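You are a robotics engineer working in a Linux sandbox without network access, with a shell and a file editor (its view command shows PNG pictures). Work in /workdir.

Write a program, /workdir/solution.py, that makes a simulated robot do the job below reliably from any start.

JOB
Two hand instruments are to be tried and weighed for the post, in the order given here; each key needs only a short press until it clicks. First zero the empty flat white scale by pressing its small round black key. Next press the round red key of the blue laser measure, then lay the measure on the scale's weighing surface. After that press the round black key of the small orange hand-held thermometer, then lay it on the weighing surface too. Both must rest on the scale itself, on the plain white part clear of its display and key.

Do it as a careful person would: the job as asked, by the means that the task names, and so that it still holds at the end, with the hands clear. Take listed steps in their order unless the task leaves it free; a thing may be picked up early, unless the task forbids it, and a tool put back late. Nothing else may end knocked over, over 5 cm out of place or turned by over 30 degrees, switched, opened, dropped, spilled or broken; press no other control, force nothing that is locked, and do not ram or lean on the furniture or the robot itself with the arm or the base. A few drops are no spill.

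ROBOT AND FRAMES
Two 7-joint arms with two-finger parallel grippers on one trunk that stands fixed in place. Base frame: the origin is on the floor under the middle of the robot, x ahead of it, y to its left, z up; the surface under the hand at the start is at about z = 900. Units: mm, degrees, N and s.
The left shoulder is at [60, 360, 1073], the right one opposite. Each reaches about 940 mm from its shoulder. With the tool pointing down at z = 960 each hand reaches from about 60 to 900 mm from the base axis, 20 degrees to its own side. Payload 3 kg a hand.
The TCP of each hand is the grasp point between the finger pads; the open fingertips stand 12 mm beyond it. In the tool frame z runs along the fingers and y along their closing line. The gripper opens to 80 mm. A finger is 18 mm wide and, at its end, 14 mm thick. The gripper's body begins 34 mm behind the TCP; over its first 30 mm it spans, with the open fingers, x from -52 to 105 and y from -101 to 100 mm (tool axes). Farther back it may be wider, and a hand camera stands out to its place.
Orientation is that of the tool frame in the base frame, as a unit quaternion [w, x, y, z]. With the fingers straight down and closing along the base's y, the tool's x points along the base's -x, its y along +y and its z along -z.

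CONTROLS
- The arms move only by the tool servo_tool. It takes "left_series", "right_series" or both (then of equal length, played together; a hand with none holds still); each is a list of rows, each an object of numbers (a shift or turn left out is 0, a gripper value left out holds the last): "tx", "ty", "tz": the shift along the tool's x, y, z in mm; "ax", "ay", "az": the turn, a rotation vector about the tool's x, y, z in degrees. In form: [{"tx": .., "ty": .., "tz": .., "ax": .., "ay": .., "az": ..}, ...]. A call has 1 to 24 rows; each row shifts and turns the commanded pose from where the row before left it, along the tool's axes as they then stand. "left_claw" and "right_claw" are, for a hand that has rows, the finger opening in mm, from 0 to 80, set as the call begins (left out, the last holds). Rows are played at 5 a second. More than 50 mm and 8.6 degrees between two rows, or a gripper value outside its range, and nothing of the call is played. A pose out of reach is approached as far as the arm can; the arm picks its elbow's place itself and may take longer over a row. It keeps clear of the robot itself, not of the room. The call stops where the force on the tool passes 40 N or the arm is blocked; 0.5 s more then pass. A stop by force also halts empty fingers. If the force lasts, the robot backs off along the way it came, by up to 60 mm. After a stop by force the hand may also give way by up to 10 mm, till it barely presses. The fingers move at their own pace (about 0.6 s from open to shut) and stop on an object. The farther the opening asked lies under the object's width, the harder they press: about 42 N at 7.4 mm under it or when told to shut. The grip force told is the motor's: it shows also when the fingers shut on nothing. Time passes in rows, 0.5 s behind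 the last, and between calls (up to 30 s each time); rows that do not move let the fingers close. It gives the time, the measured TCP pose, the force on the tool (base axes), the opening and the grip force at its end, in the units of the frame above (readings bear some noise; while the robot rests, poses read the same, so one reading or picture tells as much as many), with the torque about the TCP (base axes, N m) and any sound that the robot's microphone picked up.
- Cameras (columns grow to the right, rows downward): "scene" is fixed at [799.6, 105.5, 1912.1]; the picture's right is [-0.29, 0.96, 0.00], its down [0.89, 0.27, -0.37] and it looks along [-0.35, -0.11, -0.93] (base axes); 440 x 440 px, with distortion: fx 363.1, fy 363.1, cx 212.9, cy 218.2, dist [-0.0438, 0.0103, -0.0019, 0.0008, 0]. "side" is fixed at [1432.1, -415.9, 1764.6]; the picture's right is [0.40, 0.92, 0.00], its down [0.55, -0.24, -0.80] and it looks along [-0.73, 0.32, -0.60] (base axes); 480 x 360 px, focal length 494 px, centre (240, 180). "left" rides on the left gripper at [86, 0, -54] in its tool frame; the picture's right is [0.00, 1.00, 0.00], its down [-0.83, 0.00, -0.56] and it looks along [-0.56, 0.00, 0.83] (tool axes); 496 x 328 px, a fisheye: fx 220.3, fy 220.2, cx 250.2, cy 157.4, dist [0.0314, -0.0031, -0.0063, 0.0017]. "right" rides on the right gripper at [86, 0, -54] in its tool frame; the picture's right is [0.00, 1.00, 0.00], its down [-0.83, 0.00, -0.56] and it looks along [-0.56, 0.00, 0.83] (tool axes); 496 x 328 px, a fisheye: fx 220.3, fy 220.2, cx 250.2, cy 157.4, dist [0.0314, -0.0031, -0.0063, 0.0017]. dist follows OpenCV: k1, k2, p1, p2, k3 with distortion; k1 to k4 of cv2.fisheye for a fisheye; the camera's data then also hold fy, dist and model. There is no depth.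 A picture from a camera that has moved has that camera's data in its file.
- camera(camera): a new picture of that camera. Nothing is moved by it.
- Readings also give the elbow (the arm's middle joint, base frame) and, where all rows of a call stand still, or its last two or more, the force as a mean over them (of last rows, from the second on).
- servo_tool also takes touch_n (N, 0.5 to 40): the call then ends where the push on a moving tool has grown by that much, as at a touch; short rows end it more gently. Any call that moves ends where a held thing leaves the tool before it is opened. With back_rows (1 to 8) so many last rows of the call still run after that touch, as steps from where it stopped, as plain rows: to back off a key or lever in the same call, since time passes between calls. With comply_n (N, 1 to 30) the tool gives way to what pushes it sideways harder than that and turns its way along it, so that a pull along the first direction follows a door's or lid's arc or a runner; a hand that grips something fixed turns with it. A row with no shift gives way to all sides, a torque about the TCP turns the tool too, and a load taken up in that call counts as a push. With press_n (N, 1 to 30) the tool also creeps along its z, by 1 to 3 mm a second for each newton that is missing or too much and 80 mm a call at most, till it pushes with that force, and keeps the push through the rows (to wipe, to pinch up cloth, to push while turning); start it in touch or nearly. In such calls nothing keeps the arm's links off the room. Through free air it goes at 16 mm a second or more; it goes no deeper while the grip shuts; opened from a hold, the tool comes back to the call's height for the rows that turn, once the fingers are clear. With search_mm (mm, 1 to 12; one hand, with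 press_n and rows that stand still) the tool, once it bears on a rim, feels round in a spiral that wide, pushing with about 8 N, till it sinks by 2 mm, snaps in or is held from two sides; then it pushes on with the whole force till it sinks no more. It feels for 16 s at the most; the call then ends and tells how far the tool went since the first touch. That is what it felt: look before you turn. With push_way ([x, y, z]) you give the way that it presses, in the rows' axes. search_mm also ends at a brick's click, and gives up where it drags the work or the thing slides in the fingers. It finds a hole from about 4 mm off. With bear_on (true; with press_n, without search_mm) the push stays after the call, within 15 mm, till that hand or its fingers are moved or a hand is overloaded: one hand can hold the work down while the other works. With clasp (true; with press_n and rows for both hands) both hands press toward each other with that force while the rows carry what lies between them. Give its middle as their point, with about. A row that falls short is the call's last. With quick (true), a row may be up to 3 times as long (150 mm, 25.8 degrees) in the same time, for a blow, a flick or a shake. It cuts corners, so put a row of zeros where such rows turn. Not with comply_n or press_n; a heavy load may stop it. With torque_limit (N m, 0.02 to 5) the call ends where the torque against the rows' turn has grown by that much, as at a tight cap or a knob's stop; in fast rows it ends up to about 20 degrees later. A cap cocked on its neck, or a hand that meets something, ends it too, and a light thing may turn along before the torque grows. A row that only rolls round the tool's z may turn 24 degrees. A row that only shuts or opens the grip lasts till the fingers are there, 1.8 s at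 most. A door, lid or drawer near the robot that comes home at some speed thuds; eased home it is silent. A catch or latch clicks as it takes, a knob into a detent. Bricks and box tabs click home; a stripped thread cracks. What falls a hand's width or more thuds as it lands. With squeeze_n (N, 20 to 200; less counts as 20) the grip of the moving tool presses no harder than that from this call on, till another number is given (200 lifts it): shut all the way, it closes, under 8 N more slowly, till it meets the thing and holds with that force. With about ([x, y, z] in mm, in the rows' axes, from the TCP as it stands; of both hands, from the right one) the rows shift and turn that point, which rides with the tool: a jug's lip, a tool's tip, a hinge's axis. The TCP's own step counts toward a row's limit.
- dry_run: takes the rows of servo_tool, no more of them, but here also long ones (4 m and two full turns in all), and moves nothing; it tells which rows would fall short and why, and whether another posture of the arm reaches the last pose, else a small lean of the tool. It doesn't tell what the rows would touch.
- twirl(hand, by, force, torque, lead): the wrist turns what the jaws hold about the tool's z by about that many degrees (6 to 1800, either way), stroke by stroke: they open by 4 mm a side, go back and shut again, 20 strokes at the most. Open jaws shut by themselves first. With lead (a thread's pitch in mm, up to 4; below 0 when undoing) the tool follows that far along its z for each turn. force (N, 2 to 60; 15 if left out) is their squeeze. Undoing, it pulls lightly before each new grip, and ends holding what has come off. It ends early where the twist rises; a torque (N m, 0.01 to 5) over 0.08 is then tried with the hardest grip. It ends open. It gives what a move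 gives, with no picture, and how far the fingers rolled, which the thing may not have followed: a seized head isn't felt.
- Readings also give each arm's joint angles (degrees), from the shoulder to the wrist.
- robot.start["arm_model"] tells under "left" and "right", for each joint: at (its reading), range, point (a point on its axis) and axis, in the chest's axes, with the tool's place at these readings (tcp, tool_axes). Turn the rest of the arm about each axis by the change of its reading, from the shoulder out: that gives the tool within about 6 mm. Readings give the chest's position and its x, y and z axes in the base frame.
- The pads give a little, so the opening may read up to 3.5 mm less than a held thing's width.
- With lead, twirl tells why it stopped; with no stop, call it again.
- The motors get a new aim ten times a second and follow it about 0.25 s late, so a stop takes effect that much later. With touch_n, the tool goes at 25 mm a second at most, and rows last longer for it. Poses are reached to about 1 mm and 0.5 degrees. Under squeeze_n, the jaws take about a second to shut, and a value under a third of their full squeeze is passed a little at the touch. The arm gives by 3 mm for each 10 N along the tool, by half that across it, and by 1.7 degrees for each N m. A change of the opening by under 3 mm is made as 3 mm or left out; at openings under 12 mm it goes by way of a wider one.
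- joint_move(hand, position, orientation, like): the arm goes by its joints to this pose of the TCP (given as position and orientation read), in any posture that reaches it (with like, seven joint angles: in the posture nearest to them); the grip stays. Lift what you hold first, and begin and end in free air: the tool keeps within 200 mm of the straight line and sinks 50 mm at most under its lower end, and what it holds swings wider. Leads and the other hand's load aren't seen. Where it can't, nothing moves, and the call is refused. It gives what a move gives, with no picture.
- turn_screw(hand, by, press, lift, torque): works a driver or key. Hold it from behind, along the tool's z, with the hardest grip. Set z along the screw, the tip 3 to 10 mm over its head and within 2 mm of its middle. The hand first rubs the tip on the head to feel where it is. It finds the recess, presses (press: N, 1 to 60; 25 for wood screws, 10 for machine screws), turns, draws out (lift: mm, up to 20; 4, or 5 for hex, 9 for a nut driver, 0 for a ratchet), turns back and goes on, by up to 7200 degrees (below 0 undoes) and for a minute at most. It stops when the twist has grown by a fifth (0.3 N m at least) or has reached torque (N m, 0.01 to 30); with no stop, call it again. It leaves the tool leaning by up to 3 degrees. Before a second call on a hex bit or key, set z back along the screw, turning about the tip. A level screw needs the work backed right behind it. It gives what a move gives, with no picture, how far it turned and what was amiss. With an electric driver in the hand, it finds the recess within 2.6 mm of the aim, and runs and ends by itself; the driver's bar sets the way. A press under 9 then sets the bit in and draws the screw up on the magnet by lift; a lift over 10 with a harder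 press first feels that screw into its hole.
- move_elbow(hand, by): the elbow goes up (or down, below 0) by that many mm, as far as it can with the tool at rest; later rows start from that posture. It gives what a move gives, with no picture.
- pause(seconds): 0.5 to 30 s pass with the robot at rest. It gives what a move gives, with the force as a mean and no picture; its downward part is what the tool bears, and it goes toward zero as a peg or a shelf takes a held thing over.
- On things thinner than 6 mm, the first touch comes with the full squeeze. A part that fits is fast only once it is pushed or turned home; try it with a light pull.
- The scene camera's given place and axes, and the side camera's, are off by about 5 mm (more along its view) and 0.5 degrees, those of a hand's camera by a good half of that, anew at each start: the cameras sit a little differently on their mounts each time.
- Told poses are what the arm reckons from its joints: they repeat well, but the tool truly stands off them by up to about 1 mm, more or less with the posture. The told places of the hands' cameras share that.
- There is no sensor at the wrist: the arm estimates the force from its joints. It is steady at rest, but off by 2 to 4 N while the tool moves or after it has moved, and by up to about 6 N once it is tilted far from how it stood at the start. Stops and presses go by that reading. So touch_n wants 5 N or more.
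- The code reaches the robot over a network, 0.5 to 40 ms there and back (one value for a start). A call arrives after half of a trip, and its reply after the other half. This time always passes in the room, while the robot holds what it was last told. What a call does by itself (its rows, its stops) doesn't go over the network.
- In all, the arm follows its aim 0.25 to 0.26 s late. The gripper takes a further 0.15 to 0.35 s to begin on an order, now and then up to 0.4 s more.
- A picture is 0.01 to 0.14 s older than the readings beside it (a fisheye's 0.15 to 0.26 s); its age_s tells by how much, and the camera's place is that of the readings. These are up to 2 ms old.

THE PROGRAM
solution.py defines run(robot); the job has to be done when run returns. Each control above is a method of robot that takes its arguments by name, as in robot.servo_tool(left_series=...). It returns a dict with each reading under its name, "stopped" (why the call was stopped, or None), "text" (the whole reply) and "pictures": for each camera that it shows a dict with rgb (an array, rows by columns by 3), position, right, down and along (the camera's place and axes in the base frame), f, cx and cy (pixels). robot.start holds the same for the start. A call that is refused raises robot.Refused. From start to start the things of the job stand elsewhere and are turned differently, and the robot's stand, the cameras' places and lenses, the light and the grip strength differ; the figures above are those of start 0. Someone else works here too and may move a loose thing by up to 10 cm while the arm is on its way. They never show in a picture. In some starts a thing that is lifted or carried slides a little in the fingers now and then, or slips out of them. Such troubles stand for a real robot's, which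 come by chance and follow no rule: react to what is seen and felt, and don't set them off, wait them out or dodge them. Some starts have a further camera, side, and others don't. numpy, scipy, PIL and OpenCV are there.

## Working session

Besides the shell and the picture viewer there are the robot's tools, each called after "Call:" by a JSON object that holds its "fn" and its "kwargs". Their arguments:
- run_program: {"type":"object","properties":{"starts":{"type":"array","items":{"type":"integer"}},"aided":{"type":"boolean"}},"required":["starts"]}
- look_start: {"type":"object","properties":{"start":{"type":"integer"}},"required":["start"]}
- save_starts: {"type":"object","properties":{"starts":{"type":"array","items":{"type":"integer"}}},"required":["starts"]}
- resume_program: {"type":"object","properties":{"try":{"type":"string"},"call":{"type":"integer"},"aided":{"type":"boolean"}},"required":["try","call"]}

Start 0 reads:
time_s: 0.0
left_position: [568.7, 215.2, 1166.0]
left_orientation: [0.0, 0.0, 1.0, 0.0]
left_ft_force: [0.0, 0.0, 0.0]
left_moment: [0.0, 0.0, 0.0]
left_opening: 80.0
left_gripper_force: 0.0
left_joint angles: [9.3, -6.1, 6.3, 111.5, 0.7, 74.5, 15.4]
left_elbow: [105.9, 343.0, 1395.9]
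right_position: [500.7, -217.6, 1216.0]
right_orientation: [-0.001, 0.0, 1.0, 0.0]
right_ft_force: [0.0, 0.0, 0.0]
right_moment: [0.0, 0.0, 0.0]
right_opening: 80.0
right_gripper_force: 0.0
right_joint angles: [7.6, -17.8, 8.8, 116.2, 2.7, 81.5, 15.5]
right_elbow: [40.0, -350.1, 1398.9]
chest position: [0.1, 0.1, 1073.1]
chest axes: [[1.0, -0.0002, 0.0], [0.0002, 1.0, 0.0], [0.0, 0.0, 1.0]]
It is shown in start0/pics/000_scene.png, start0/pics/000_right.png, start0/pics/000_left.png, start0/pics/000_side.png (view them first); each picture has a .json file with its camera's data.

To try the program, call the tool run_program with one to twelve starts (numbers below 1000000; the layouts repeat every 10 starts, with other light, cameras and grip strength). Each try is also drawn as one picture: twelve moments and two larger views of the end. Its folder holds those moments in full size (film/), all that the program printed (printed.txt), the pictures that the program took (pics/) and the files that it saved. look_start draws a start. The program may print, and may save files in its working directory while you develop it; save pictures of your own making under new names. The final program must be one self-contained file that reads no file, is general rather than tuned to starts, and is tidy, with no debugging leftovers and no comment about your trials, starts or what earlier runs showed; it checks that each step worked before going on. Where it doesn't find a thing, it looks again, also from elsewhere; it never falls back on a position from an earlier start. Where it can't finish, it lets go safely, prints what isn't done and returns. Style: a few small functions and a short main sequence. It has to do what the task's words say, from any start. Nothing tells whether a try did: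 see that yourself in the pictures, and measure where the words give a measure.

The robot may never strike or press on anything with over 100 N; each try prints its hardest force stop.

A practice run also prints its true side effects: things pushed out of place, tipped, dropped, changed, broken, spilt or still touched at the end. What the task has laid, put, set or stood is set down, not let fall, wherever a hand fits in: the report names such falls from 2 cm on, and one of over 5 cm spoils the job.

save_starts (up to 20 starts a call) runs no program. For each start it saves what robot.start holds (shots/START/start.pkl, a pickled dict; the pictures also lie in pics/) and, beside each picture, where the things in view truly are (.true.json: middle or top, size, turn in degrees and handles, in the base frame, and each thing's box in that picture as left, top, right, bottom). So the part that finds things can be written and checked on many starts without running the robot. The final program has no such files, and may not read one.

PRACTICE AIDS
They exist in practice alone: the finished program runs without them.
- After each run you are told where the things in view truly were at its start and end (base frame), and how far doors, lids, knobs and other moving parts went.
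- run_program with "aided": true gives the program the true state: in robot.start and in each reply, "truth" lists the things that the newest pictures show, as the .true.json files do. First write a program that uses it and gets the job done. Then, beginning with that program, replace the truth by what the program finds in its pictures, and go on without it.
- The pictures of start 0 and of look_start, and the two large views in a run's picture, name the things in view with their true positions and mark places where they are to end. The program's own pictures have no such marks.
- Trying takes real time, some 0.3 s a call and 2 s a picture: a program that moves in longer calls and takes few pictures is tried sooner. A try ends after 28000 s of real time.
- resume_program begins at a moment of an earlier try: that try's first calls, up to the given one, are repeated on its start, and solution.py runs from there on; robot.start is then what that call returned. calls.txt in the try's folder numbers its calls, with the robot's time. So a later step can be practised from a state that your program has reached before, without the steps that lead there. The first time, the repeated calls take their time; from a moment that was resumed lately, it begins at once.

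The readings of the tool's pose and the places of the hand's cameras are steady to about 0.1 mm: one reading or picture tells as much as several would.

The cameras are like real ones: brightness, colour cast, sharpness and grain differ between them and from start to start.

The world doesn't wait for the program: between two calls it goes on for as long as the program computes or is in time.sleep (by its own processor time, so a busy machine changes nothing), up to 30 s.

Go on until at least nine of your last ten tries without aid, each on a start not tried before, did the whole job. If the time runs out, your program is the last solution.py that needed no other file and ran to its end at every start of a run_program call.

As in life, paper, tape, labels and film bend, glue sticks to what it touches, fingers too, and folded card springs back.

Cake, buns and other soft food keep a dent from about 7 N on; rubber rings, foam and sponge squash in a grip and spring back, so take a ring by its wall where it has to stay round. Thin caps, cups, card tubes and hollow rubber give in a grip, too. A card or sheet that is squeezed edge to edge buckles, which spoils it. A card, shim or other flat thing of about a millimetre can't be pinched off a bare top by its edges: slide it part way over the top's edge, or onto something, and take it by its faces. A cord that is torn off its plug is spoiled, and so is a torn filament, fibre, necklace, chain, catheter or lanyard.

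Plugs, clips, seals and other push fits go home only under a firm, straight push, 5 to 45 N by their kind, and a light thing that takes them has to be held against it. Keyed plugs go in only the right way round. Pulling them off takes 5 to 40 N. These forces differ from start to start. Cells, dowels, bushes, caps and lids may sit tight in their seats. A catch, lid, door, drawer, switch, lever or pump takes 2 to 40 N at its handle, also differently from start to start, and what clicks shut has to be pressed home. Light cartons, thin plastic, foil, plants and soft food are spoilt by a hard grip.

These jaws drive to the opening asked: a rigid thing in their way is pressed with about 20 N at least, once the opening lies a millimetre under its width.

```bash
cd /workdir; ls -laR . | head -50; cat start0/pics/*.json; nproc; free -g; python3 -c "import numpy, scipy, cv2, PIL; print(numpy.__version__, scipy.__version__, cv2.__version__, PIL.__version__)"; pip list 2>/dev/null
```

```text
.:
total 16
drwxr-xr-x  4 agent agent 4096 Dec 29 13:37 .
drwxr-xr-x 22 root  root  4096 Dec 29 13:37 ..
drwxr-xr-x  2 agent agent 4096 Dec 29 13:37 pics
drwxr-xr-x  3 agent agent 4096 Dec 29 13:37 start0

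./pics:
total 8
drwxr-xr-x 2 agent agent 4096 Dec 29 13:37 .
drwxr-xr-x 4 agent agent 4096 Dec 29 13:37 ..

./start0:
total 12
drwxr-xr-x 3 agent agent 4096 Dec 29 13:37 .
drwxr-xr-x 4 agent agent 4096 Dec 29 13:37 ..
drwxr-xr-x 2 agent agent 4096 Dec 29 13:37 pics

./start0/pics:
total 1076
drwxr-xr-x 2 agent agent   4096 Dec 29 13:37 .
drwxr-xr-x 3 agent agent   4096 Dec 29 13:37 ..
-rw-r--r-- 1 agent agent    268 Jan  1  1970 000_left.json
-rw-r--r-- 1 agent agent 259941 Jan  1  1970 000_left.png
-rw-r--r-- 1 agent agent    271 Jan  1  1970 000_right.json
-rw-r--r-- 1 agent agent 223319 Jan  1  1970 000_right.png
-rw-r--r-- 1 agent agent    274 Jan  1  1970 000_scene.json
-rw-r--r-- 1 agent agent 293170 Jan  1  1970 000_scene.png
-rw-r--r-- 1 agent agent    197 Jan  1  1970 000_side.json
-rw-r--r-- 1 agent agent 294371 Jan  1  1970 000_side.png
{"position": [484.0, 214.4, 1219.4], "right": [0.0001, 1.0, 0.0014], "down": [0.8279, -0.0009, 0.561], "along": [0.561, 0.0012, -0.8279], "f": 220.3, "cx": 250.2, "cy": 157.4, "fy": 220.2, "dist": [0.0314, -0.0031, -0.0063, 0.0017], "model": "fisheye", "age_s": 0.222}{"position": [414.9, -217.6, 1270.2], "right": [-0.0008, 1.0, 0.0001], "down": [0.8286, 0.0005, 0.5599], "along": [0.5599, 0.0005, -0.8286], "f": 220.3, "cx": 250.2, "cy": 157.4, "fy": 220.2, "dist": [0.0314, -0.0031, -0.0063, 0.0017], "model": "fisheye", "age_s": 0.194}{"position": [799.6, 105.5, 1912.1], "right": [-0.2904, 0.9569, 0.0], "down": [0.8902, 0.2702, -0.3668], "along": [-0.351, -0.1065, -0.9303], "f": 363.1, "cx": 212.9, "cy": 218.2, "fy": 363.1, "dist": [-0.0438, 0.0103, -0.0019, 0.0008, 0], "model": "radial", "age_s": 0.016}{"position": [1432.1, -415.9, 1764.6], "right": [0.3961, 0.9182, 0.0], "down": [0.5538, -0.2389, -0.7977], "along": [-0.7324, 0.3159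, -0.6031], "f": 494.5, "cx": 240.0, "cy": 180.0, "age_s": 0.023}2
               total        used        free      shared  buff/cache   available
Mem:               3           0           3           0           0           3
Swap:              0           0           0
2.3.5 1.16.1 4.12.0 12.3.0
```

View /workdir/start0/pics/000_scene.png

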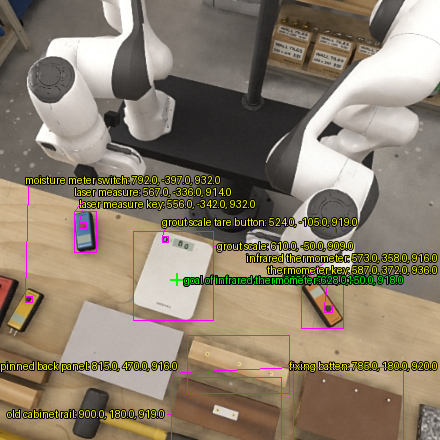

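View /workdir/start0/pics/000_right.png

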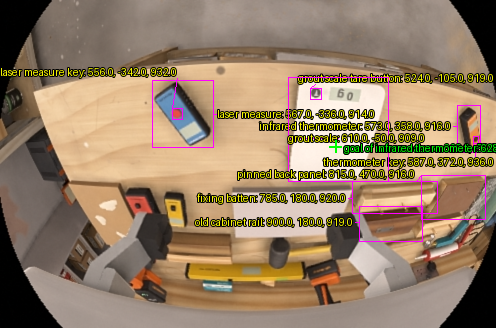

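View /workdir/start0/pics/000_left.png

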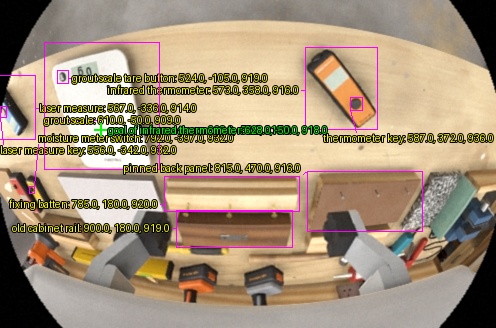

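View /workdir/start0/pics/000_side.png

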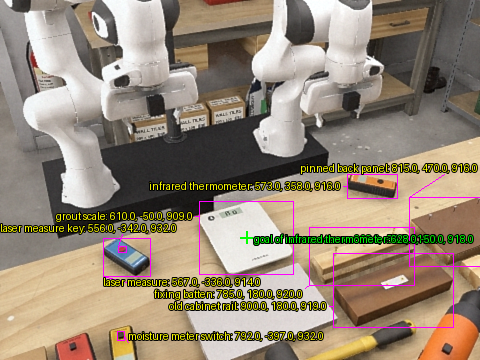

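Call:
{"fn": "save_starts", "kwargs": {"starts": [0,1,2,3,4,5,6,7,8,9,10,11,12,13,14,15,16,17,18,19]}}

```text
shots/0: start.pkl, pics/000_scene.true.json, pics/000_right.true.json, pics/000_left.true.json, pics/000_side.true.json
shots/1: start.pkl, pics/000_scene.true.json, pics/000_right.true.json, pics/000_left.true.json, pics/000_side.true.json
shots/2: start.pkl, pics/000_scene.true.json, pics/000_right.true.json, pics/000_left.true.json, pics/000_side.true.json
shots/3: start.pkl, pics/000_scene.true.json, pics/000_right.true.json, pics/000_left.true.json, pics/000_side.true.json
shots/4: start.pkl, pics/000_scene.true.json, pics/000_right.true.json, pics/000_left.true.json, pics/000_side.true.json
shots/5: start.pkl, pics/000_scene.true.json, pics/000_right.true.json, pics/000_left.true.json, pics/000_side.true.json
shots/6: start.pkl, pics/000_scene.true.json, pics/000_right.true.json, pics/000_left.true.json, pics/000_side.true.json
shots/7: start.pkl, pics/000_scene.true.json, pics/000_right.true.json, pics/000_left.true.json, pics/000_side.true.json
shots/8: start.pkl, pics/000_scene.true.json, pics/000_right.true.json, pics/000_left.true.json, pics/000_side.true.json
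shots/9: start.pkl, pics/000_scene.true.json, pics/000_right.true.json, pics/000_left.true.json, pics/000_side.true.json
shots/10: start.pkl, pics/000_scene.true.json, pics/000_right.true.json, pics/000_left.true.json, pics/000_side.true.json
shots/11: start.pkl, pics/000_scene.true.json, pics/000_right.true.json, pics/000_left.true.json, pics/000_side.true.json
shots/12: start.pkl, pics/000_scene.true.json, pics/000_right.true.json, pics/000_left.true.json, pics/000_side.true.json
shots/13: start.pkl, pics/000_scene.true.json, pics/000_right.true.json, pics/000_left.true.json, pics/000_side.true.json
shots/14: start.pkl, pics/000_scene.true.json, pics/000_right.true.json, pics/000_left.true.json, pics/000_side.true.json
shots/15: start.pkl, pics/000_scene.true.json, pics/000_right.true.json, pics/000_left.true.json, pics/000_side.true.json
shots/16: start.pkl, pics/000_scene.true.json, pics/000_right.true.json, pics/000_left.true.json, pics/000_side.true.json
shots/17: start.pkl, pics/000_scene.true.json, pics/000_right.true.json, pics/000_left.true.json, pics/000_side.true.json
shots/18: start.pkl, pics/000_scene.true.json, pics/000_right.true.json, pics/000_left.true.json, pics/000_side.true.json
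shots/19: start.pkl, pics/000_scene.true.json, pics/000_right.true.json, pics/000_left.true.json, pics/000_side.true.json
```

```bash
cd /workdir; ls shots/0 shots/0/pics shots/1/pics; cat shots/0/pics/000_scene.true.json; echo; python3 -c "
import pickle
s=pickle.load(open('shots/0/start.pkl','rb'))
for k,v in s.items():
    if k=='pictures':
        for c,p in v.items(): print(c,{a:(b if a!='rgb' else b.shape) for a,b in p.items()})
    else: print(k,repr(v))
"
```

```text
shots/0:
pics
start.pkl

shots/0/pics:
000_left.json
000_left.png
000_left.true.json
000_right.json
000_right.png
000_right.true.json
000_scene.json
000_scene.png
000_scene.true.json
000_side.json
000_side.png
000_side.true.json

shots/1/pics:
000_left.json
000_left.png
000_left.true.json
000_right.json
000_right.png
000_right.true.json
000_scene.json
000_scene.png
000_scene.true.json
000_side.json
000_side.png
000_side.true.json
{"time_s": 0.0, "things": [{"name": "grout scale tare button", "centre": [524.0, -105.0, 919.0], "handles": [[524.0, -105.0, 921.0]], "moves": "slides", "axis": [0.0, 0.0, -1.0], "now": -0.0, "shut_open": [0.0, 2.0], "box": [162, 236, 168, 242]}, {"name": "laser measure key", "centre": [556.0, -342.0, 932.0], "handles": [[556.0, -342.0, 934.0]], "moves": "slides", "axis": [0.0, 0.0, -1.0], "now": -0.0, "shut_open": [0.0, 3.0], "box": [79, 222, 86, 228]}, {"name": "laser measure", "centre": [567.0, -336.0, 914.0], "size": [50.0, 115.0, 29.0], "yaw": -61.0, "tilt": 0, "foot_top_z": [900.0, 929.0], "box": [74, 211, 96, 252]}, {"name": "grout scale pan", "top": [628.0, -50.0, 918.0], "size": [146.0, 140.0], "yaw": -90.0}, {"name": "thermometer key", "centre": [587.0, 372.0, 936.0], "handles": [[587.0, 372.0, 938.0]], "moves": "slides", "axis": [0.0, 0.0, -1.0], "now": -0.0, "shut_open":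 [0.0, 3.0], "box": [324, 305, 332, 312]}, {"name": "infrared thermometer", "centre": [573.0, 358.0, 916.0], "size": [45.0, 130.0, 33.0], "yaw": 137.0, "tilt": 0, "foot_top_z": [900.0, 933.0], "box": [301, 278, 343, 328]}, {"name": "fixing batten", "centre": [785.0, 180.0, 920.0], "size": [250.0, 70.0, 40.0], "yaw": -90.0, "tilt": 0, "foot_top_z": [900.0, 940.0], "box": [187, 335, 289, 393]}, {"name": "grout scale", "centre": [610.0, -50.0, 909.0], "size": [170.0, 220.0, 18.0], "yaw": -90.0, "tilt": 0, "foot_top_z": [900.0, 918.0], "box": [133, 231, 213, 320]}, {"name": "old cabinet rail", "centre": [900.0, 180.0, 919.0], "size": [250.0, 90.0, 38.0], "yaw": -90.0, "tilt": 0, "foot_top_z": [900.0, 938.0], "box": [171, 377, 281, 449]}, {"name": "pinned back panel", "centre": [815.0, 470.0, 916.0], "size": [240.0, 140.0, 33.0], "yaw": -90.0, "tilt": 0, "foot_top_z": [900.0, 933.0], "box": [293, 367, 403, 449]}, {"name": "moisture meter switch", "centre": [792.0, -397.0, 932.0], "handles": [[792.0, -397.0, 932.0]], "moves": "slides", "axis": [0.99, -0.1, 0.0], "now": 0.0, "shut_open": [0.0, 12.0], "box": [25, 296, 32, 302]}]}
stopped None
text 'time_s: 0.0\nleft_position: [568.7, 215.2, 1166.0]\nleft_orientation: [0.0, 0.0, 1.0, 0.0]\nleft_ft_force: [0.0, 0.0, 0.0]\nleft_moment: [0.0, 0.0, 0.0]\nleft_opening: 80.0\nleft_gripper_force: 0.0\nleft_joint angles: [9.3, -6.1, 6.3, 111.5, 0.7, 74.5, 15.4]\nleft_elbow: [105.9, 343.0, 1395.9]\nright_position: [500.7, -217.6, 1216.0]\nright_orientation: [-0.001, 0.0, 1.0, 0.0]\nright_ft_force: [0.0, 0.0, 0.0]\nright_moment: [0.0, 0.0, 0.0]\nright_opening: 80.0\nright_gripper_force: 0.0\nright_joint angles: [7.6, -17.8, 8.8, 116.2, 2.7, 81.5, 15.5]\nright_elbow: [40.0, -350.1, 1398.9]\nchest position: [0.1, 0.1, 1073.1]\nchest axes: [[1.0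, -0.0002, 0.0], [0.0002, 1.0, 0.0], [0.0, 0.0, 1.0]]'
time_s 0.0
left_position [568.7, 215.2, 1166.0]
left_orientation [0.0, 0.0, 1.0, 0.0]
left_ft_force [0.0, 0.0, 0.0]
left_moment [0.0, 0.0, 0.0]
left_opening 80.0
left_gripper_force 0.0
left_joint angles [9.3, -6.1, 6.3, 111.5, 0.7, 74.5, 15.4]
left_elbow [105.9, 343.0, 1395.9]
right_position [500.7, -217.6, 1216.0]
right_orientation [-0.001, 0.0, 1.0, 0.0]
right_ft_force [0.0, 0.0, 0.0]
right_moment [0.0, 0.0, 0.0]
right_opening 80.0
right_gripper_force 0.0
right_joint angles [7.6, -17.8, 8.8, 116.2, 2.7, 81.5, 15.5]
right_elbow [40.0, -350.1, 1398.9]
chest position [0.1, 0.1, 1073.1]
chest axes [[1.0, -0.0002, 0.0], [0.0002, 1.0, 0.0], [0.0, 0.0, 1.0]]
scene {'position': array([ 799.6,  105.5, 1912.1]), 'right': array([-0.2904,  0.9569,  0.    ]), 'down': array([ 0.8902,  0.2702, -0.3668]), 'along': array([-0.351 , -0.1065, -0.9303]), 'f': 363.1, 'cx': 212.9, 'cy': 218.2, 'fy': 363.1, 'dist': array([-0.0438,  0.0103, -0.0019,  0.0008,  0.    ]), 'model': 'radial', 'age_s': 0.016, 'rgb': (440, 440, 3)}
right {'position': array([ 414.9, -217.6, 1270.2]), 'right': array([-8.e-04,  1.e+00,  1.e-04]), 'down': array([8.286e-01, 5.000e-04, 5.599e-01]), 'along': array([ 5.599e-01,  5.000e-04, -8.286e-01]), 'f': 220.3, 'cx': 250.2, 'cy': 157.4, 'fy': 220.2, 'dist': array([ 0.0314, -0.0031, -0.0063,  0.0017]), 'model': 'fisheye', 'age_s': 0.194, 'rgb': (328, 496, 3)}
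left {'position': array([ 484. ,  214.4, 1219.4]), 'right': array([1.0e-04, 1.0e+00, 1.4e-03]), 'down': array([ 0.8279, -0.0009,  0.561 ]), 'along': array([ 0.561 ,  0.0012, -0.8279]), 'f': 220.3, 'cx': 250.2, 'cy': 157.4, 'fy': 220.2, 'dist': array([ 0.0314, -0.0031, -0.0063,  0.0017]), 'model': 'fisheye', 'age_s': 0.222, 'rgb': (328, 496, 3)}
side {'position': array([1432.1, -415.9, 1764.6]), 'right': array([0.3961, 0.9182, 0.    ]), 'down': array([ 0.5538, -0.2389, -0.7977]), 'along': array([-0.7324,  0.3159, -0.6031]), 'f': 494.5, 'cx': 240.0, 'cy': 180.0, 'age_s': 0.023, 'rgb': (360, 480, 3)}
arm_model {'left': {'at': [9.31, -6.07, 6.25, 111.49, 0.68, 74.55, 15.35], 'range': [[-164.0, 164.0], [-99.0, 99.0], [-164.0, 164.0], [6.0, 174.0], [-164.0, 164.0], [-33.0, 179.0], [-209.0, 119.0]], 'point': [[60.0, 360.0, 0.0], [60.0, 360.0, 0.0], [27.0, 365.4, 314.2], [106.0, 343.3, 322.9], [483.9, 238.6, 300.1], [483.9, 238.6, 300.1], [568.8, 215.3, 193.0]], 'axis': [[0.0, 0.0, -1.0], [0.1618, 0.9868, 0.0], [0.1043, -0.0171, -0.9944], [0.2677, 0.9634, 0.0115], [-0.9294, 0.2551, 0.2665], [0.2647, 0.9643, 0.0002], [0.0001, -0.0002, 1.0]], 'slides': [False, False, False, False, False, False, False], 'tcp': [568.7, 215.4, 93.0], 'tool_axes': [[-1.0, 0.0, 0.0001], [0.0, 1.0, 0.0002], [-0.0001, 0.0002, -1.0]]}, 'right': {'at': [7.57, -17.78, 8.8, 116.16, 2.69, 81.52, 15.53], 'range': [[-164.0, 164.0], [-99.0, 99.0], [-164.0, 164.0], [6.0, 174.0], [-164.0, 164.0], [-33.0, 179.0], [-209.0, 119.0]], 'point': [[60.0, -360.0, 0.0], [60.0, -360.0, 0.0], [-35.6, -372.7, 300.9], [39.7, -350.0, 325.8], [416.2, -241.1, 350.1], [416.2, -241.1, 350.1], [500.9, -217.5, 243.0]], 'axis': [[0.0, 0.0, 1.0], [-0.1318, 0.9913, 0.0], [-0.3026, -0.0402, 0.9523], [-0.2747, 0.9604, -0.0467], [0.9526, 0.2652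, -0.149], [-0.2683, 0.9633, -0.0004], [-0.0013, -0.0008, -1.0]], 'slides': [False, False, False, False, False, False, False], 'tcp': [500.7, -217.6, 143.0], 'tool_axes': [[-1.0, -0.0006, 0.0013], [-0.0006, 1.0, -0.0008], [-0.0013, -0.0008, -1.0]]}}
```

```bash
cd /workdir; cat > summ.py <<'E'
import pickle, json, glob, numpy as np, cv2
for i in range(20):
    s=pickle.load(open(f'shots/{i}/start.pkl','rb'))
    th={}
    for f in glob.glob(f'shots/{i}/pics/*.true.json'):
        for t in json.load(open(f))['things']: th[t['name']]=t
    print('---',i,s['left_position'],s['right_position'],s['left_orientation'],s['right_orientation'],list(s['pictures']),s['chest position'])
    if i<10 or True:
      for n,t in sorted(th.items()):
        if i>=10 and not any(k in n for k in('scale','laser','thermo')): continue
        print('   ',n,t.get('centre',t.get('top')),t.get('size'),t.get('yaw'),t.get('handles'), t.get('foot_top_z'))
E
python3 summ.py
```

```text
--- 0 [568.7, 215.2, 1166.0] [500.7, -217.6, 1216.0] [0.0, 0.0, 1.0, 0.0] [-0.001, 0.0, 1.0, 0.0] ['scene', 'right', 'left', 'side'] [0.1, 0.1, 1073.1]
    fixing batten [785.0, 180.0, 920.0] [250.0, 70.0, 40.0] -90.0 None [900.0, 940.0]
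    grout scale [610.0, -50.0, 909.0] [170.0, 220.0, 18.0] -90.0 None [900.0, 918.0]
    grout scale pan [628.0, -50.0, 918.0] [146.0, 140.0] -90.0 None None
    grout scale tare button [524.0, -105.0, 919.0] None None [[524.0, -105.0, 921.0]] None
    infrared thermometer [573.0, 358.0, 916.0] [45.0, 130.0, 33.0] 137.0 None [900.0, 933.0]
    laser measure [567.0, -336.0, 914.0] [50.0, 115.0, 29.0] -61.0 None [900.0, 929.0]
    laser measure key [556.0, -342.0, 932.0] None None [[556.0, -342.0, 934.0]] None
    moisture meter switch [792.0, -397.0, 932.0] None None [[792.0, -397.0, 932.0]] None
    old cabinet rail [900.0, 180.0, 919.0] [250.0, 90.0, 38.0] -90.0 None [900.0, 938.0]
    pinned back panel [815.0, 470.0, 916.0] [240.0, 140.0, 33.0] -90.0 None [900.0, 933.0]
    thermometer key [587.0, 372.0, 936.0] None None [[587.0, 372.0, 938.0]] None
--- 1 [530.3, 287.5, 1135.4] [576.0, -229.2, 1206.4] [0.0, 0.001, 1.0, 0.0] [-0.001, -0.001, 1.0, -0.001] ['scene', 'right', 'left', 'side'] [0.0, 0.0, 1072.9]
    first batten screw [835.0, 310.0, 956.0] None None None None
    fixing batten [835.0, 230.0, 920.0] [250.0, 70.0, 40.0] -90.0 None [900.0, 940.0]
    grout scale [660.0, 0.0, 909.0] [170.0, 220.0, 18.0] -90.0 None [900.0, 918.0]
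    grout scale pan [678.0, 0.0, 918.0] [146.0, 140.0] -90.0 None None
    grout scale tare button [574.0, -55.0, 919.0] None None [[574.0, -55.0, 921.0]] None
    infrared thermometer [643.0, 359.0, 916.0] [45.0, 130.0, 33.0] -122.0 None [900.0, 933.0]
    laser measure [592.0, -255.0, 914.0] [50.0, 115.0, 29.0] 64.0 None [900.0, 929.0]
    laser measure key [603.0, -260.0, 932.0] None None [[603.0, -260.0, 934.0]] None
    moisture meter [877.0, -351.0, 913.0] [48.0, 124.0, 27.0] -96.0 None [900.0, 927.0]
    moisture meter switch [842.0, -347.0, 932.0] None None [[842.0, -347.0, 932.0]] None
    pipe detector switch [835.0, -438.0, 938.0] None None [[835.0, -438.0, 938.0]] None
    second batten screw [835.0, 230.0, 956.0] None None None None
    thermometer key [626.0, 370.0, 936.0] None None [[626.0, 370.0, 938.0]] None
--- 2 [527.6, 303.0, 1168.1] [639.4, -274.3, 1140.3] [0.0, 0.0, 1.0, 0.0] [0.0, 0.0, 1.0, 0.0] ['scene', 'right', 'left', 'side'] [0.0, -0.1, 1072.9]
    first batten screw [885.0, 310.0, 956.0] None None None None
    fixing batten [885.0, 230.0, 920.0] [250.0, 70.0, 40.0] -90.0 None [900.0, 940.0]
    grout scale [710.0, 0.0, 909.0] [170.0, 220.0, 18.0] -90.0 None [900.0, 918.0]
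    grout scale pan [728.0, 0.0, 918.0] [146.0, 140.0] -90.0 None None
    grout scale tare button [624.0, -55.0, 919.0] None None [[624.0, -55.0, 921.0]] None
    infrared thermometer [660.0, 208.0, 916.0] [45.0, 130.0, 33.0] -131.0 None [900.0, 933.0]
    laser measure [668.0, -140.0, 914.0] [50.0, 115.0, 29.0] 73.0 None [900.0, 929.0]
    laser measure key [679.0, -144.0, 932.0] None None [[679.0, -144.0, 934.0]] None
    marked side panel [935.0, -65.0, 909.0] [280.0, 170.0, 18.0] -90.0 None [900.0, 918.0]
    moisture meter [927.0, -351.0, 913.0] [48.0, 124.0, 27.0] -96.0 None [900.0, 927.0]
    moisture meter switch [892.0, -347.0, 932.0] None None [[892.0, -347.0, 932.0]] None
    pipe detector [930.0, -435.0, 916.0] [66.0, 150.0, 33.0] -87.0 None [900.0, 933.0]
    pipe detector switch [885.0, -438.0, 938.0] None None [[885.0, -438.0, 938.0]] None
    second batten screw [885.0, 230.0, 956.0] None None None None
    thermometer key [645.0, 221.0, 936.0] None None [[645.0, 221.0, 938.0]] None
    third batten screw [885.0, 150.0, 956.0] None None None None
--- 3 [575.3, 319.2, 1176.3] [518.8, -156.7, 1210.0] [0.0, 0.0, 1.0, 0.0] [0.0, 0.0, 1.0, 0.0] ['scene', 'right', 'left', 'side'] [-0.2, 0.0, 1072.9]
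    first batten screw [785.0, 310.0, 956.0] None None None None
    first old screw [900.0, 250.0, 930.0] None None None None
    fixing batten [785.0, 230.0, 920.0] [250.0, 70.0, 40.0] -90.0 None [900.0, 940.0]
    grout scale [610.0, 0.0, 909.0] [170.0, 220.0, 18.0] -90.0 None [900.0, 918.0]
    grout scale pan [628.0, 0.0, 918.0] [146.0, 140.0] -90.0 None None
    grout scale tare button [524.0, -55.0, 919.0] None None [[524.0, -55.0, 921.0]] None
    infrared thermometer [574.0, 218.0, 916.0] [45.0, 130.0, 33.0] -150.0 None [900.0, 933.0]
    laser measure [584.0, -145.0, 914.0] [50.0, 115.0, 29.0] -105.0 None [900.0, 929.0]
    laser measure key [572.0, -142.0, 932.0] None None [[572.0, -142.0, 934.0]] None
    moisture meter switch [792.0, -347.0, 932.0] None None [[792.0, -347.0, 932.0]] None
    old cabinet rail [900.0, 230.0, 919.0] [250.0, 90.0, 38.0] -90.0 None [900.0, 938.0]
    pinned back panel [815.0, 520.0, 916.0] [240.0, 140.0, 33.0] -90.0 None [900.0, 933.0]
    second batten screw [785.0, 230.0, 956.0] None None None None
    second old screw [900.0, 210.0, 930.0] None None None None
    thermometer key [564.0, 235.0, 936.0] None None [[564.0, 235.0, 938.0]] None
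    third batten screw [785.0, 150.0, 956.0] None None None None
--- 4 [617.0, 283.4, 1202.1] [587.3, -173.6, 1206.4] [0.0, 0.0, 1.0, 0.0] [0.0, 0.0, 1.0, 0.0] ['scene', 'right', 'left', 'side'] [0.0, 0.0, 1072.8]
    first batten screw [885.0, 310.0, 956.0] None None None None
    fixing batten [885.0, 230.0, 920.0] [250.0, 70.0, 40.0] -90.0 None [900.0, 940.0]
    grout scale [710.0, 0.0, 909.0] [170.0, 220.0, 18.0] -90.0 None [900.0, 918.0]
    grout scale pan [728.0, 0.0, 918.0] [146.0, 140.0] -90.0 None None
    grout scale tare button [624.0, -55.0, 919.0] None None [[624.0, -55.0, 921.0]] None
    infrared thermometer [666.0, 402.0, 916.0] [45.0, 130.0, 33.0] 168.0 None [900.0, 933.0]
    laser measure [788.0, -219.0, 914.0] [50.0, 115.0, 29.0] -7.0 None [900.0, 929.0]
    laser measure key [787.0, -231.0, 932.0] None None [[787.0, -231.0, 934.0]] None
    moisture meter switch [892.0, -347.0, 932.0] None None [[892.0, -347.0, 932.0]] None
    second batten screw [885.0, 230.0, 956.0] None None None None
    thermometer key [670.0, 421.0, 936.0] None None [[670.0, 421.0, 938.0]] None
    third batten screw [885.0, 150.0, 956.0] None None None None
--- 5 [557.0, 234.1, 1212.8] [569.8, -219.9, 1157.3] [0.0, 0.0, 1.0, 0.0] [0.0, 0.0, 1.0, 0.0] ['scene', 'right', 'left', 'side'] [-0.0, 0.0, 1072.9]
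    first batten screw [835.0, 310.0, 956.0] None None None None
    fixing batten [835.0, 230.0, 920.0] [250.0, 70.0, 40.0] -90.0 None [900.0, 940.0]
    grout scale [660.0, 0.0, 909.0] [170.0, 220.0, 18.0] -90.0 None [900.0, 918.0]
    grout scale pan [678.0, 0.0, 918.0] [146.0, 140.0] -90.0 None None
    grout scale tare button [574.0, -55.0, 919.0] None None [[574.0, -55.0, 921.0]] None
    infrared thermometer [623.0, 328.0, 916.0] [45.0, 130.0, 33.0] 170.0 None [900.0, 933.0]
    laser measure [602.0, -262.0, 914.0] [50.0, 115.0, 29.0] 17.0 None [900.0, 929.0]
    laser measure key [606.0, -274.0, 932.0] None None [[606.0, -274.0, 934.0]] None
    marked side panel [885.0, -65.0, 909.0] [280.0, 170.0, 18.0] -90.0 None [900.0, 918.0]
    moisture meter [877.0, -351.0, 913.0] [48.0, 124.0, 27.0] -96.0 None [900.0, 927.0]
    moisture meter switch [842.0, -347.0, 932.0] None None [[842.0, -347.0, 932.0]] None
    pipe detector [880.0, -435.0, 916.0] [66.0, 150.0, 33.0] -87.0 None [900.0, 933.0]
    pipe detector switch [835.0, -438.0, 938.0] None None [[835.0, -438.0, 938.0]] None
    second batten screw [835.0, 230.0, 956.0] None None None None
    thermometer key [626.0, 348.0, 936.0] None None [[626.0, 348.0, 938.0]] None
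    third batten screw [835.0, 150.0, 956.0] None None None None
--- 6 [550.0, 225.5, 1143.9] [625.7, -231.6, 1145.8] [0.0, 0.0, 1.0, 0.0] [0.0, 0.0, 1.0, 0.0] ['scene', 'right', 'left', 'side'] [-0.1, 0.0, 1073.1]
    first batten screw [835.0, 360.0, 956.0] None None None None
    fixing batten [835.0, 280.0, 920.0] [250.0, 70.0, 40.0] -90.0 None [900.0, 940.0]
    grout scale [660.0, 50.0, 909.0] [170.0, 220.0, 18.0] -90.0 None [900.0, 918.0]
    grout scale pan [678.0, 50.0, 918.0] [146.0, 140.0] -90.0 None None
    grout scale tare button [574.0, -5.0, 919.0] None None [[574.0, -5.0, 921.0]] None
    infrared thermometer [723.0, 250.0, 916.0] [45.0, 130.0, 33.0] 128.0 None [900.0, 933.0]
    laser measure [736.0, -272.0, 914.0] [50.0, 115.0, 29.0] 82.0 None [900.0, 929.0]
    laser measure key [748.0, -274.0, 932.0] None None [[748.0, -274.0, 934.0]] None
    marked side panel [885.0, -15.0, 909.0] [280.0, 170.0, 18.0] -90.0 None [900.0, 918.0]
    moisture meter [877.0, -301.0, 913.0] [48.0, 124.0, 27.0] -96.0 None [900.0, 927.0]
    moisture meter switch [842.0, -297.0, 932.0] None None [[842.0, -297.0, 932.0]] None
    pipe detector [880.0, -385.0, 916.0] [66.0, 150.0, 33.0] -87.0 None [900.0, 933.0]
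    pipe detector switch [835.0, -388.0, 938.0] None None [[835.0, -388.0, 938.0]] None
    second batten screw [835.0, 280.0, 956.0] None None None None
    thermometer key [739.0, 262.0, 936.0] None None [[739.0, 262.0, 938.0]] None
    third batten screw [835.0, 200.0, 956.0] None None None None
--- 7 [498.0, 217.7, 1149.8] [514.2, -117.0, 1119.4] [-0.001, 0.0, 1.0, -0.001] [0.0, 0.0, 1.0, 0.0] ['scene', 'right', 'left', 'side'] [0.1, -0.2, 1073.1]
    grout scale [710.0, 50.0, 909.0] [170.0, 220.0, 18.0] -90.0 None [900.0, 918.0]
    grout scale pan [728.0, 50.0, 918.0] [146.0, 140.0] -90.0 None None
    grout scale tare button [624.0, -5.0, 919.0] None None [[624.0, -5.0, 921.0]] None
    infrared thermometer [775.0, 302.0, 916.0] [45.0, 130.0, 33.0] 146.0 None [900.0, 933.0]
    laser measure [645.0, -143.0, 914.0] [50.0, 115.0, 29.0] 106.0 None [900.0, 929.0]
    laser measure key [657.0, -140.0, 932.0] None None [[657.0, -140.0, 934.0]] None
    thermometer key [786.0, 319.0, 936.0] None None [[786.0, 319.0, 938.0]] None
--- 8 [537.0, 248.0, 1223.1] [518.5, -212.6, 1226.1] [-0.001, 0.0, 1.0, 0.0] [0.0, 0.0, 1.0, 0.0] ['scene', 'right', 'left', 'side'] [0.0, 0.1, 1073.2]
    grout scale [710.0, 50.0, 909.0] [170.0, 220.0, 18.0] -90.0 None [900.0, 918.0]
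    grout scale pan [728.0, 50.0, 918.0] [146.0, 140.0] -90.0 None None
    grout scale tare button [624.0, -5.0, 919.0] None None [[624.0, -5.0, 921.0]] None
    infrared thermometer [704.0, 228.0, 916.0] [45.0, 130.0, 33.0] 43.0 None [900.0, 933.0]
    laser measure [632.0, -212.0, 914.0] [50.0, 115.0, 29.0] -14.0 None [900.0, 929.0]
    laser measure key [629.0, -224.0, 932.0] None None [[629.0, -224.0, 934.0]] None
    second batten screw [885.0, 280.0, 956.0] None None None None
    thermometer key [718.0, 213.0, 936.0] None None [[718.0, 213.0, 938.0]] None
    third batten screw [885.0, 200.0, 956.0] None None None None
--- 9 [518.5, 179.9, 1212.9] [597.8, -300.5, 1175.7] [0.0, 0.0, 1.0, 0.0] [0.0, 0.0, 1.0, 0.0] ['scene', 'right', 'left', 'side'] [0.0, 0.1, 1072.9]
    first batten screw [785.0, 260.0, 956.0] None None None None
    fixing batten [785.0, 180.0, 920.0] [250.0, 70.0, 40.0] -90.0 None [900.0, 940.0]
    grout scale [610.0, -50.0, 909.0] [170.0, 220.0, 18.0] -90.0 None [900.0, 918.0]
    grout scale pan [628.0, -50.0, 918.0] [146.0, 140.0] -90.0 None None
    grout scale tare button [524.0, -105.0, 919.0] None None [[524.0, -105.0, 921.0]] None
    infrared thermometer [596.0, 343.0, 916.0] [45.0, 130.0, 33.0] -38.0 None [900.0, 933.0]
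    laser measure [622.0, -339.0, 914.0] [50.0, 115.0, 29.0] -171.0 None [900.0, 929.0]
    laser measure key [620.0, -327.0, 932.0] None None [[620.0, -327.0, 934.0]] None
    marked side panel [835.0, -115.0, 909.0] [280.0, 170.0, 18.0] -90.0 None [900.0, 918.0]
    moisture meter [827.0, -401.0, 913.0] [48.0, 124.0, 27.0] -96.0 None [900.0, 927.0]
    moisture meter switch [792.0, -397.0, 932.0] None None [[792.0, -397.0, 932.0]] None
    pipe detector [830.0, -485.0, 916.0] [66.0, 150.0, 33.0] -87.0 None [900.0, 933.0]
    pipe detector switch [785.0, -488.0, 938.0] None None [[785.0, -488.0, 938.0]] None
    second batten screw [785.0, 180.0, 956.0] None None None None
    thermometer key [584.0, 327.0, 936.0] None None [[584.0, 327.0, 938.0]] None
    third batten screw [785.0, 100.0, 956.0] None None None None
--- 10 [545.5, 275.8, 1154.2] [568.1, -240.5, 1151.6] [0.0, 0.0, 1.0, 0.0] [-0.001, -0.001, 1.0, 0.0] ['scene', 'right', 'left', 'side'] [-0.0, -0.0, 1072.9]
    grout scale [610.0, -50.0, 909.0] [170.0, 220.0, 18.0] -90.0 None [900.0, 918.0]
    grout scale pan [628.0, -50.0, 918.0] [146.0, 140.0] -90.0 None None
    grout scale tare button [524.0, -105.0, 919.0] None None [[524.0, -105.0, 921.0]] None
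    infrared thermometer [573.0, 358.0, 916.0] [45.0, 130.0, 33.0] 137.0 None [900.0, 933.0]
    laser measure [567.0, -336.0, 914.0] [50.0, 115.0, 29.0] -61.0 None [900.0, 929.0]
    laser measure key [556.0, -342.0, 932.0] None None [[556.0, -342.0, 934.0]] None
    thermometer key [587.0, 372.0, 936.0] None None [[587.0, 372.0, 938.0]] None
--- 11 [468.6, 270.8, 1197.5] [647.0, -260.8, 1206.1] [0.0, 0.0, 1.0, 0.001] [0.001, 0.0, 1.0, 0.0] ['scene', 'right', 'left', 'side'] [-0.0, 0.2, 1072.9]
    grout scale [660.0, 0.0, 909.0] [170.0, 220.0, 18.0] -90.0 None [900.0, 918.0]
    grout scale pan [678.0, 0.0, 918.0] [146.0, 140.0] -90.0 None None
    grout scale tare button [574.0, -55.0, 919.0] None None [[574.0, -55.0, 921.0]] None
    infrared thermometer [643.0, 359.0, 916.0] [45.0, 130.0, 33.0] -122.0 None [900.0, 933.0]
    laser measure [592.0, -255.0, 914.0] [50.0, 115.0, 29.0] 64.0 None [900.0, 929.0]
    laser measure key [603.0, -260.0, 932.0] None None [[603.0, -260.0, 934.0]] None
    thermometer key [626.0, 370.0, 936.0] None None [[626.0, 370.0, 938.0]] None
--- 12 [623.3, 259.2, 1155.0] [575.9, -233.6, 1167.2] [0.0, 0.0, 1.0, 0.0] [0.001, 0.0, 1.0, 0.0] ['scene', 'right', 'left', 'side'] [0.0, -0.0, 1072.9]
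    grout scale [710.0, 0.0, 909.0] [170.0, 220.0, 18.0] -90.0 None [900.0, 918.0]
    grout scale pan [728.0, 0.0, 918.0] [146.0, 140.0] -90.0 None None
    grout scale tare button [624.0, -55.0, 919.0] None None [[624.0, -55.0, 921.0]] None
    infrared thermometer [660.0, 208.0, 916.0] [45.0, 130.0, 33.0] -131.0 None [900.0, 933.0]
    laser measure [668.0, -140.0, 914.0] [50.0, 115.0, 29.0] 73.0 None [900.0, 929.0]
    laser measure key [679.0, -143.0, 932.0] None None [[679.0, -143.0, 934.0]] None
    thermometer key [645.0, 221.0, 936.0] None None [[645.0, 221.0, 938.0]] None
--- 13 [472.7, 212.7, 1177.6] [526.9, -180.9, 1189.2] [0.0, 0.0, 1.0, 0.0] [0.0, 0.0, 1.0, 0.0] ['scene', 'right', 'left', 'side'] [0.0, 0.0, 1073.0]
    grout scale [610.0, 0.0, 909.0] [170.0, 220.0, 18.0] -90.0 None [900.0, 918.0]
    grout scale pan [628.0, 0.0, 918.0] [146.0, 140.0] -90.0 None None
    grout scale tare button [524.0, -55.0, 919.0] None None [[524.0, -55.0, 921.0]] None
    infrared thermometer [574.0, 218.0, 916.0] [45.0, 130.0, 33.0] -150.0 None [900.0, 933.0]
    laser measure [584.0, -145.0, 914.0] [50.0, 115.0, 29.0] -105.0 None [900.0, 929.0]
    laser measure key [572.0, -142.0, 932.0] None None [[572.0, -142.0, 934.0]] None
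    thermometer key [564.0, 235.0, 936.0] None None [[564.0, 235.0, 938.0]] None
--- 14 [510.1, 259.4, 1163.2] [561.0, -207.5, 1218.3] [0.0, 0.0, 1.0, 0.0] [0.0, 0.0, 1.0, 0.0] ['scene', 'right', 'left', 'side'] [-0.0, -0.2, 1073.0]
    grout scale [710.0, 0.0, 909.0] [170.0, 220.0, 18.0] -90.0 None [900.0, 918.0]
    grout scale pan [728.0, 0.0, 918.0] [146.0, 140.0] -90.0 None None
    grout scale tare button [624.0, -55.0, 919.0] None None [[624.0, -55.0, 921.0]] None
    infrared thermometer [666.0, 402.0, 916.0] [45.0, 130.0, 33.0] 168.0 None [900.0, 933.0]
    laser measure [788.0, -219.0, 914.0] [50.0, 115.0, 29.0] -7.0 None [900.0, 929.0]
    laser measure key [787.0, -231.0, 932.0] None None [[787.0, -231.0, 934.0]] None
    thermometer key [670.0, 421.0, 936.0] None None [[670.0, 421.0, 938.0]] None
--- 15 [614.4, 234.8, 1130.3] [579.9, -263.3, 1148.6] [0.0, 0.0, 1.0, 0.0] [0.0, 0.0, 1.0, 0.0] ['scene', 'right', 'left', 'side'] [0.1, -0.1, 1073.1]
    grout scale [660.0, 0.0, 909.0] [170.0, 220.0, 18.0] -90.0 None [900.0, 918.0]
    grout scale pan [678.0, 0.0, 918.0] [146.0, 140.0] -90.0 None None
    grout scale tare button [574.0, -55.0, 919.0] None None [[574.0, -55.0, 921.0]] None
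    infrared thermometer [623.0, 328.0, 916.0] [45.0, 130.0, 33.0] 170.0 None [900.0, 933.0]
    laser measure [602.0, -262.0, 914.0] [50.0, 115.0, 29.0] 17.0 None [900.0, 929.0]
    laser measure key [606.0, -274.0, 932.0] None None [[606.0, -274.0, 934.0]] None
    thermometer key [626.0, 348.0, 936.0] None None [[626.0, 348.0, 938.0]] None
--- 16 [539.1, 270.0, 1218.5] [607.6, -274.0, 1119.2] [0.0, 0.0, 1.0, 0.0] [0.0, 0.002, 1.0, 0.001] ['scene', 'right', 'left', 'side'] [0.1, 0.2, 1072.9]
    grout scale [660.0, 50.0, 909.0] [170.0, 220.0, 18.0] -90.0 None [900.0, 918.0]
    grout scale pan [678.0, 50.0, 918.0] [146.0, 140.0] -90.0 None None
    grout scale tare button [574.0, -5.0, 919.0] None None [[574.0, -5.0, 921.0]] None
    infrared thermometer [723.0, 250.0, 916.0] [45.0, 130.0, 33.0] 128.0 None [900.0, 933.0]
    laser measure [736.0, -272.0, 914.0] [50.0, 115.0, 29.0] 82.0 None [900.0, 929.0]
    laser measure key [748.0, -274.0, 932.0] None None [[748.0, -274.0, 934.0]] None
    thermometer key [739.0, 262.0, 936.0] None None [[739.0, 262.0, 938.0]] None
--- 17 [465.7, 216.9, 1198.7] [497.9, -166.8, 1190.7] [0.0, 0.003, 1.0, 0.0] [0.001, 0.001, 1.0, 0.001] ['scene', 'right', 'left', 'side'] [-0.0, -0.1, 1073.0]
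    grout scale [710.0, 50.0, 909.0] [170.0, 220.0, 18.0] -90.0 None [900.0, 918.0]
    grout scale pan [728.0, 50.0, 918.0] [146.0, 140.0] -90.0 None None
    grout scale tare button [624.0, -5.0, 919.0] None None [[624.0, -5.0, 921.0]] None
    infrared thermometer [775.0, 302.0, 916.0] [45.0, 130.0, 33.0] 146.0 None [900.0, 933.0]
    laser measure [645.0, -143.0, 914.0] [50.0, 115.0, 29.0] 106.0 None [900.0, 929.0]
    laser measure key [656.0, -140.0, 932.0] None None [[656.0, -140.0, 934.0]] None
    thermometer key [786.0, 318.0, 936.0] None None [[786.0, 318.0, 938.0]] None
--- 18 [466.2, 220.6, 1139.4] [547.9, -248.4, 1193.5] [0.0, 0.0, 1.0, 0.0] [0.0, 0.0, 1.0, 0.0] ['scene', 'right', 'left', 'side'] [-0.0, 0.0, 1073.0]
    grout scale [710.0, 50.0, 909.0] [170.0, 220.0, 18.0] -90.0 None [900.0, 918.0]
    grout scale pan [728.0, 50.0, 918.0] [146.0, 140.0] -90.0 None None
    grout scale tare button [624.0, -5.0, 919.0] None None [[624.0, -5.0, 921.0]] None
    infrared thermometer [704.0, 228.0, 916.0] [45.0, 130.0, 33.0] 43.0 None [900.0, 933.0]
    laser measure [632.0, -212.0, 914.0] [50.0, 115.0, 29.0] -14.0 None [900.0, 929.0]
    laser measure key [629.0, -224.0, 932.0] None None [[629.0, -224.0, 934.0]] None
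    thermometer key [718.0, 213.0, 936.0] None None [[718.0, 213.0, 938.0]] None
--- 19 [644.6, 193.0, 1150.4] [476.2, -246.8, 1185.2] [0.0, 0.0, 1.0, 0.0] [-0.002, 0.0, 1.0, 0.001] ['scene', 'right', 'left', 'side'] [-0.2, -0.1, 1073.0]
    grout scale [610.0, -50.0, 909.0] [170.0, 220.0, 18.0] -90.0 None [900.0, 918.0]
    grout scale pan [628.0, -50.0, 918.0] [146.0, 140.0] -90.0 None None
    grout scale tare button [524.0, -105.0, 919.0] None None [[524.0, -105.0, 921.0]] None
    infrared thermometer [596.0, 343.0, 916.0] [45.0, 130.0, 33.0] -38.0 None [900.0, 933.0]
    laser measure [622.0, -339.0, 914.0] [50.0, 115.0, 29.0] -171.0 None [900.0, 929.0]
    laser measure key [620.0, -327.0, 932.0] None None [[620.0, -327.0, 934.0]] None
    thermometer key [584.0, 327.0, 936.0] None None [[584.0, 327.0, 938.0]] None
```

```bash
cd /workdir; mkdir -p v; cat > mont.py <<'E'
import pickle, json, glob, numpy as np, cv2
def get(i): return pickle.load(open(f'shots/{i}/start.pkl','rb'))
for name,rng in (('a',range(0,6)),('b',range(6,12)),('c',range(12,18))):
    ims=[cv2.resize(get(i)['pictures']['scene']['rgb'][:,:,::-1],(600,600),interpolation=cv2.INTER_CUBIC) for i in rng]
    cv2.imwrite(f'v/scene_{name}.png',np.vstack([np.hstack(ims[:3]),np.hstack(ims[3:])]))
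for i in range(20):
    print(i,{c:(p['rgb'].shape,p['f'],p['position'].tolist(),p.get('model')) for c,p in get(i)['pictures'].items() if c in('scene','side','left')})
E
python3 mont.py
```

```text
0 {'scene': ((440, 440, 3), 363.1, [799.6, 105.5, 1912.1], 'radial'), 'left': ((328, 496, 3), 220.3, [484.0, 214.4, 1219.4], 'fisheye'), 'side': ((360, 480, 3), 494.5, [1432.1, -415.9, 1764.6], None)}
1 {'scene': ((440, 440, 3), 422.3, [824.6, 133.4, 1871.0], 'radial'), 'left': ((328, 496, 3), 220.3, [445.2, 286.7, 1188.6], 'fisheye'), 'side': ((360, 480, 3), 494.5, [1092.7, -403.7, 2034.4], None)}
2 {'scene': ((440, 440, 3), 522.5, [516.2, -143.0, 1810.5], 'radial'), 'left': ((328, 496, 3), 220.3, [442.5, 301.8, 1221.3], 'fisheye'), 'side': ((360, 480, 3), 440.8, [790.2, 580.6, 1530.7], None)}
3 {'scene': ((440, 440, 3), 512.1, [694.0, -35.5, 1817.5], 'radial'), 'left': ((328, 496, 3), 220.3, [488.0, 318.3, 1229.7], 'fisheye'), 'side': ((360, 480, 3), 494.5, [1021.7, -614.4, 1796.3], None)}
4 {'scene': ((440, 440, 3), 430.6, [694.9, 82.2, 1975.3], 'radial'), 'left': ((328, 496, 3), 220.3, [529.8, 282.6, 1255.7], 'fisheye'), 'side': ((360, 480, 3), 418.7, [1182.2, -285.4, 1652.2], None)}
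5 {'scene': ((440, 440, 3), 446.2, [810.9, -156.8, 1855.1], 'radial'), 'left': ((328, 496, 3), 220.3, [472.4, 233.3, 1265.3], 'fisheye'), 'side': ((360, 480, 3), 389.1, [945.4, 513.9, 1644.9], None)}
6 {'scene': ((440, 440, 3), 573.2, [804.6, 358.7, 2204.6], 'radial'), 'left': ((328, 496, 3), 220.3, [464.6, 226.4, 1197.3], 'fisheye'), 'side': ((360, 480, 3), 494.5, [1386.8, 293.8, 1908.5], None)}
7 {'scene': ((440, 440, 3), 402.6, [711.0, 23.5, 1862.9], 'radial'), 'left': ((328, 496, 3), 220.3, [411.2, 219.1, 1203.0], 'fisheye'), 'side': ((360, 480, 3), 494.5, [1285.7, 846.5, 2242.1], None)}
8 {'scene': ((440, 440, 3), 441.5, [706.8, -150.0, 1827.5], 'radial'), 'left': ((328, 496, 3), 220.3, [449.6, 247.6, 1276.7], 'fisheye'), 'side': ((360, 480, 3), 465.0, [1179.9, 248.7, 1517.1], None)}
9 {'scene': ((440, 440, 3), 385.2, [206.6, 208.4, 1914.3], 'radial'), 'left': ((328, 496, 3), 220.3, [430.8, 179.5, 1266.1], 'fisheye'), 'side': ((360, 480, 3), 494.5, [1254.6, 103.5, 2065.9], None)}
10 {'scene': ((440, 440, 3), 519.0, [848.7, -58.0, 2267.0], 'radial'), 'left': ((328, 496, 3), 220.3, [460.3, 275.0, 1207.6], 'fisheye'), 'side': ((360, 480, 3), 411.7, [1008.3, 409.8, 1691.7], None)}
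11 {'scene': ((440, 440, 3), 573.2, [311.9, 383.4, 2207.4], 'radial'), 'left': ((328, 496, 3), 220.3, [382.9, 268.9, 1250.6], 'fisheye'), 'side': ((360, 480, 3), 435.3, [1131.0, 209.7, 1662.5], None)}
12 {'scene': ((440, 440, 3), 479.9, [635.6, -62.1, 1803.6], 'radial'), 'left': ((328, 496, 3), 220.3, [538.2, 260.4, 1208.8], 'fisheye'), 'side': ((360, 480, 3), 475.6, [1225.5, -70.1, 1426.2], None)}
13 {'scene': ((440, 440, 3), 548.7, [711.3, 31.1, 1806.2], 'radial'), 'left': ((328, 496, 3), 220.3, [385.2, 211.6, 1230.8], 'fisheye'), 'side': ((360, 480, 3), 494.5, [950.1, 532.1, 1447.8], None)}
14 {'scene': ((440, 440, 3), 422.8, [874.3, 27.1, 1934.6], 'radial'), 'left': ((328, 496, 3), 220.3, [424.0, 258.0, 1216.6], 'fisheye'), 'side': ((360, 480, 3), 412.8, [1019.6, 601.2, 1696.5], None)}
15 {'scene': ((440, 440, 3), 573.2, [757.2, 171.6, 2245.7], 'radial'), 'left': ((328, 496, 3), 220.3, [528.7, 236.0, 1183.8], 'fisheye'), 'side': ((360, 480, 3), 494.5, [1049.6, 668.3, 1954.8], None)}
16 {'scene': ((440, 440, 3), 455.3, [611.1, 258.6, 1893.7], 'radial'), 'left': ((328, 496, 3), 220.3, [451.6, 270.7, 1271.6], 'fisheye'), 'side': ((360, 480, 3), 440.8, [1156.9, 325.7, 1602.3], None)}
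17 {'scene': ((440, 440, 3), 396.0, [528.1, -75.4, 1851.8], 'radial'), 'left': ((328, 496, 3), 220.3, [378.0, 218.0, 1251.9], 'fisheye'), 'side': ((360, 480, 3), 494.5, [1109.8, 906.1, 1706.9], None)}
18 {'scene': ((440, 440, 3), 420.8, [700.5, 52.3, 1843.6], 'radial'), 'left': ((328, 496, 3), 220.3, [379.2, 219.6, 1193.3], 'fisheye'), 'side': ((360, 480, 3), 494.5, [1206.1, 531.9, 1859.0], None)}
19 {'scene': ((440, 440, 3), 385.3, [705.6, 237.5, 1924.4], 'radial'), 'left': ((328, 496, 3), 220.3, [557.3, 192.6, 1203.6], 'fisheye'), 'side': ((360, 480, 3), 494.5, [1294.6, -563.4, 1853.8], None)}
```

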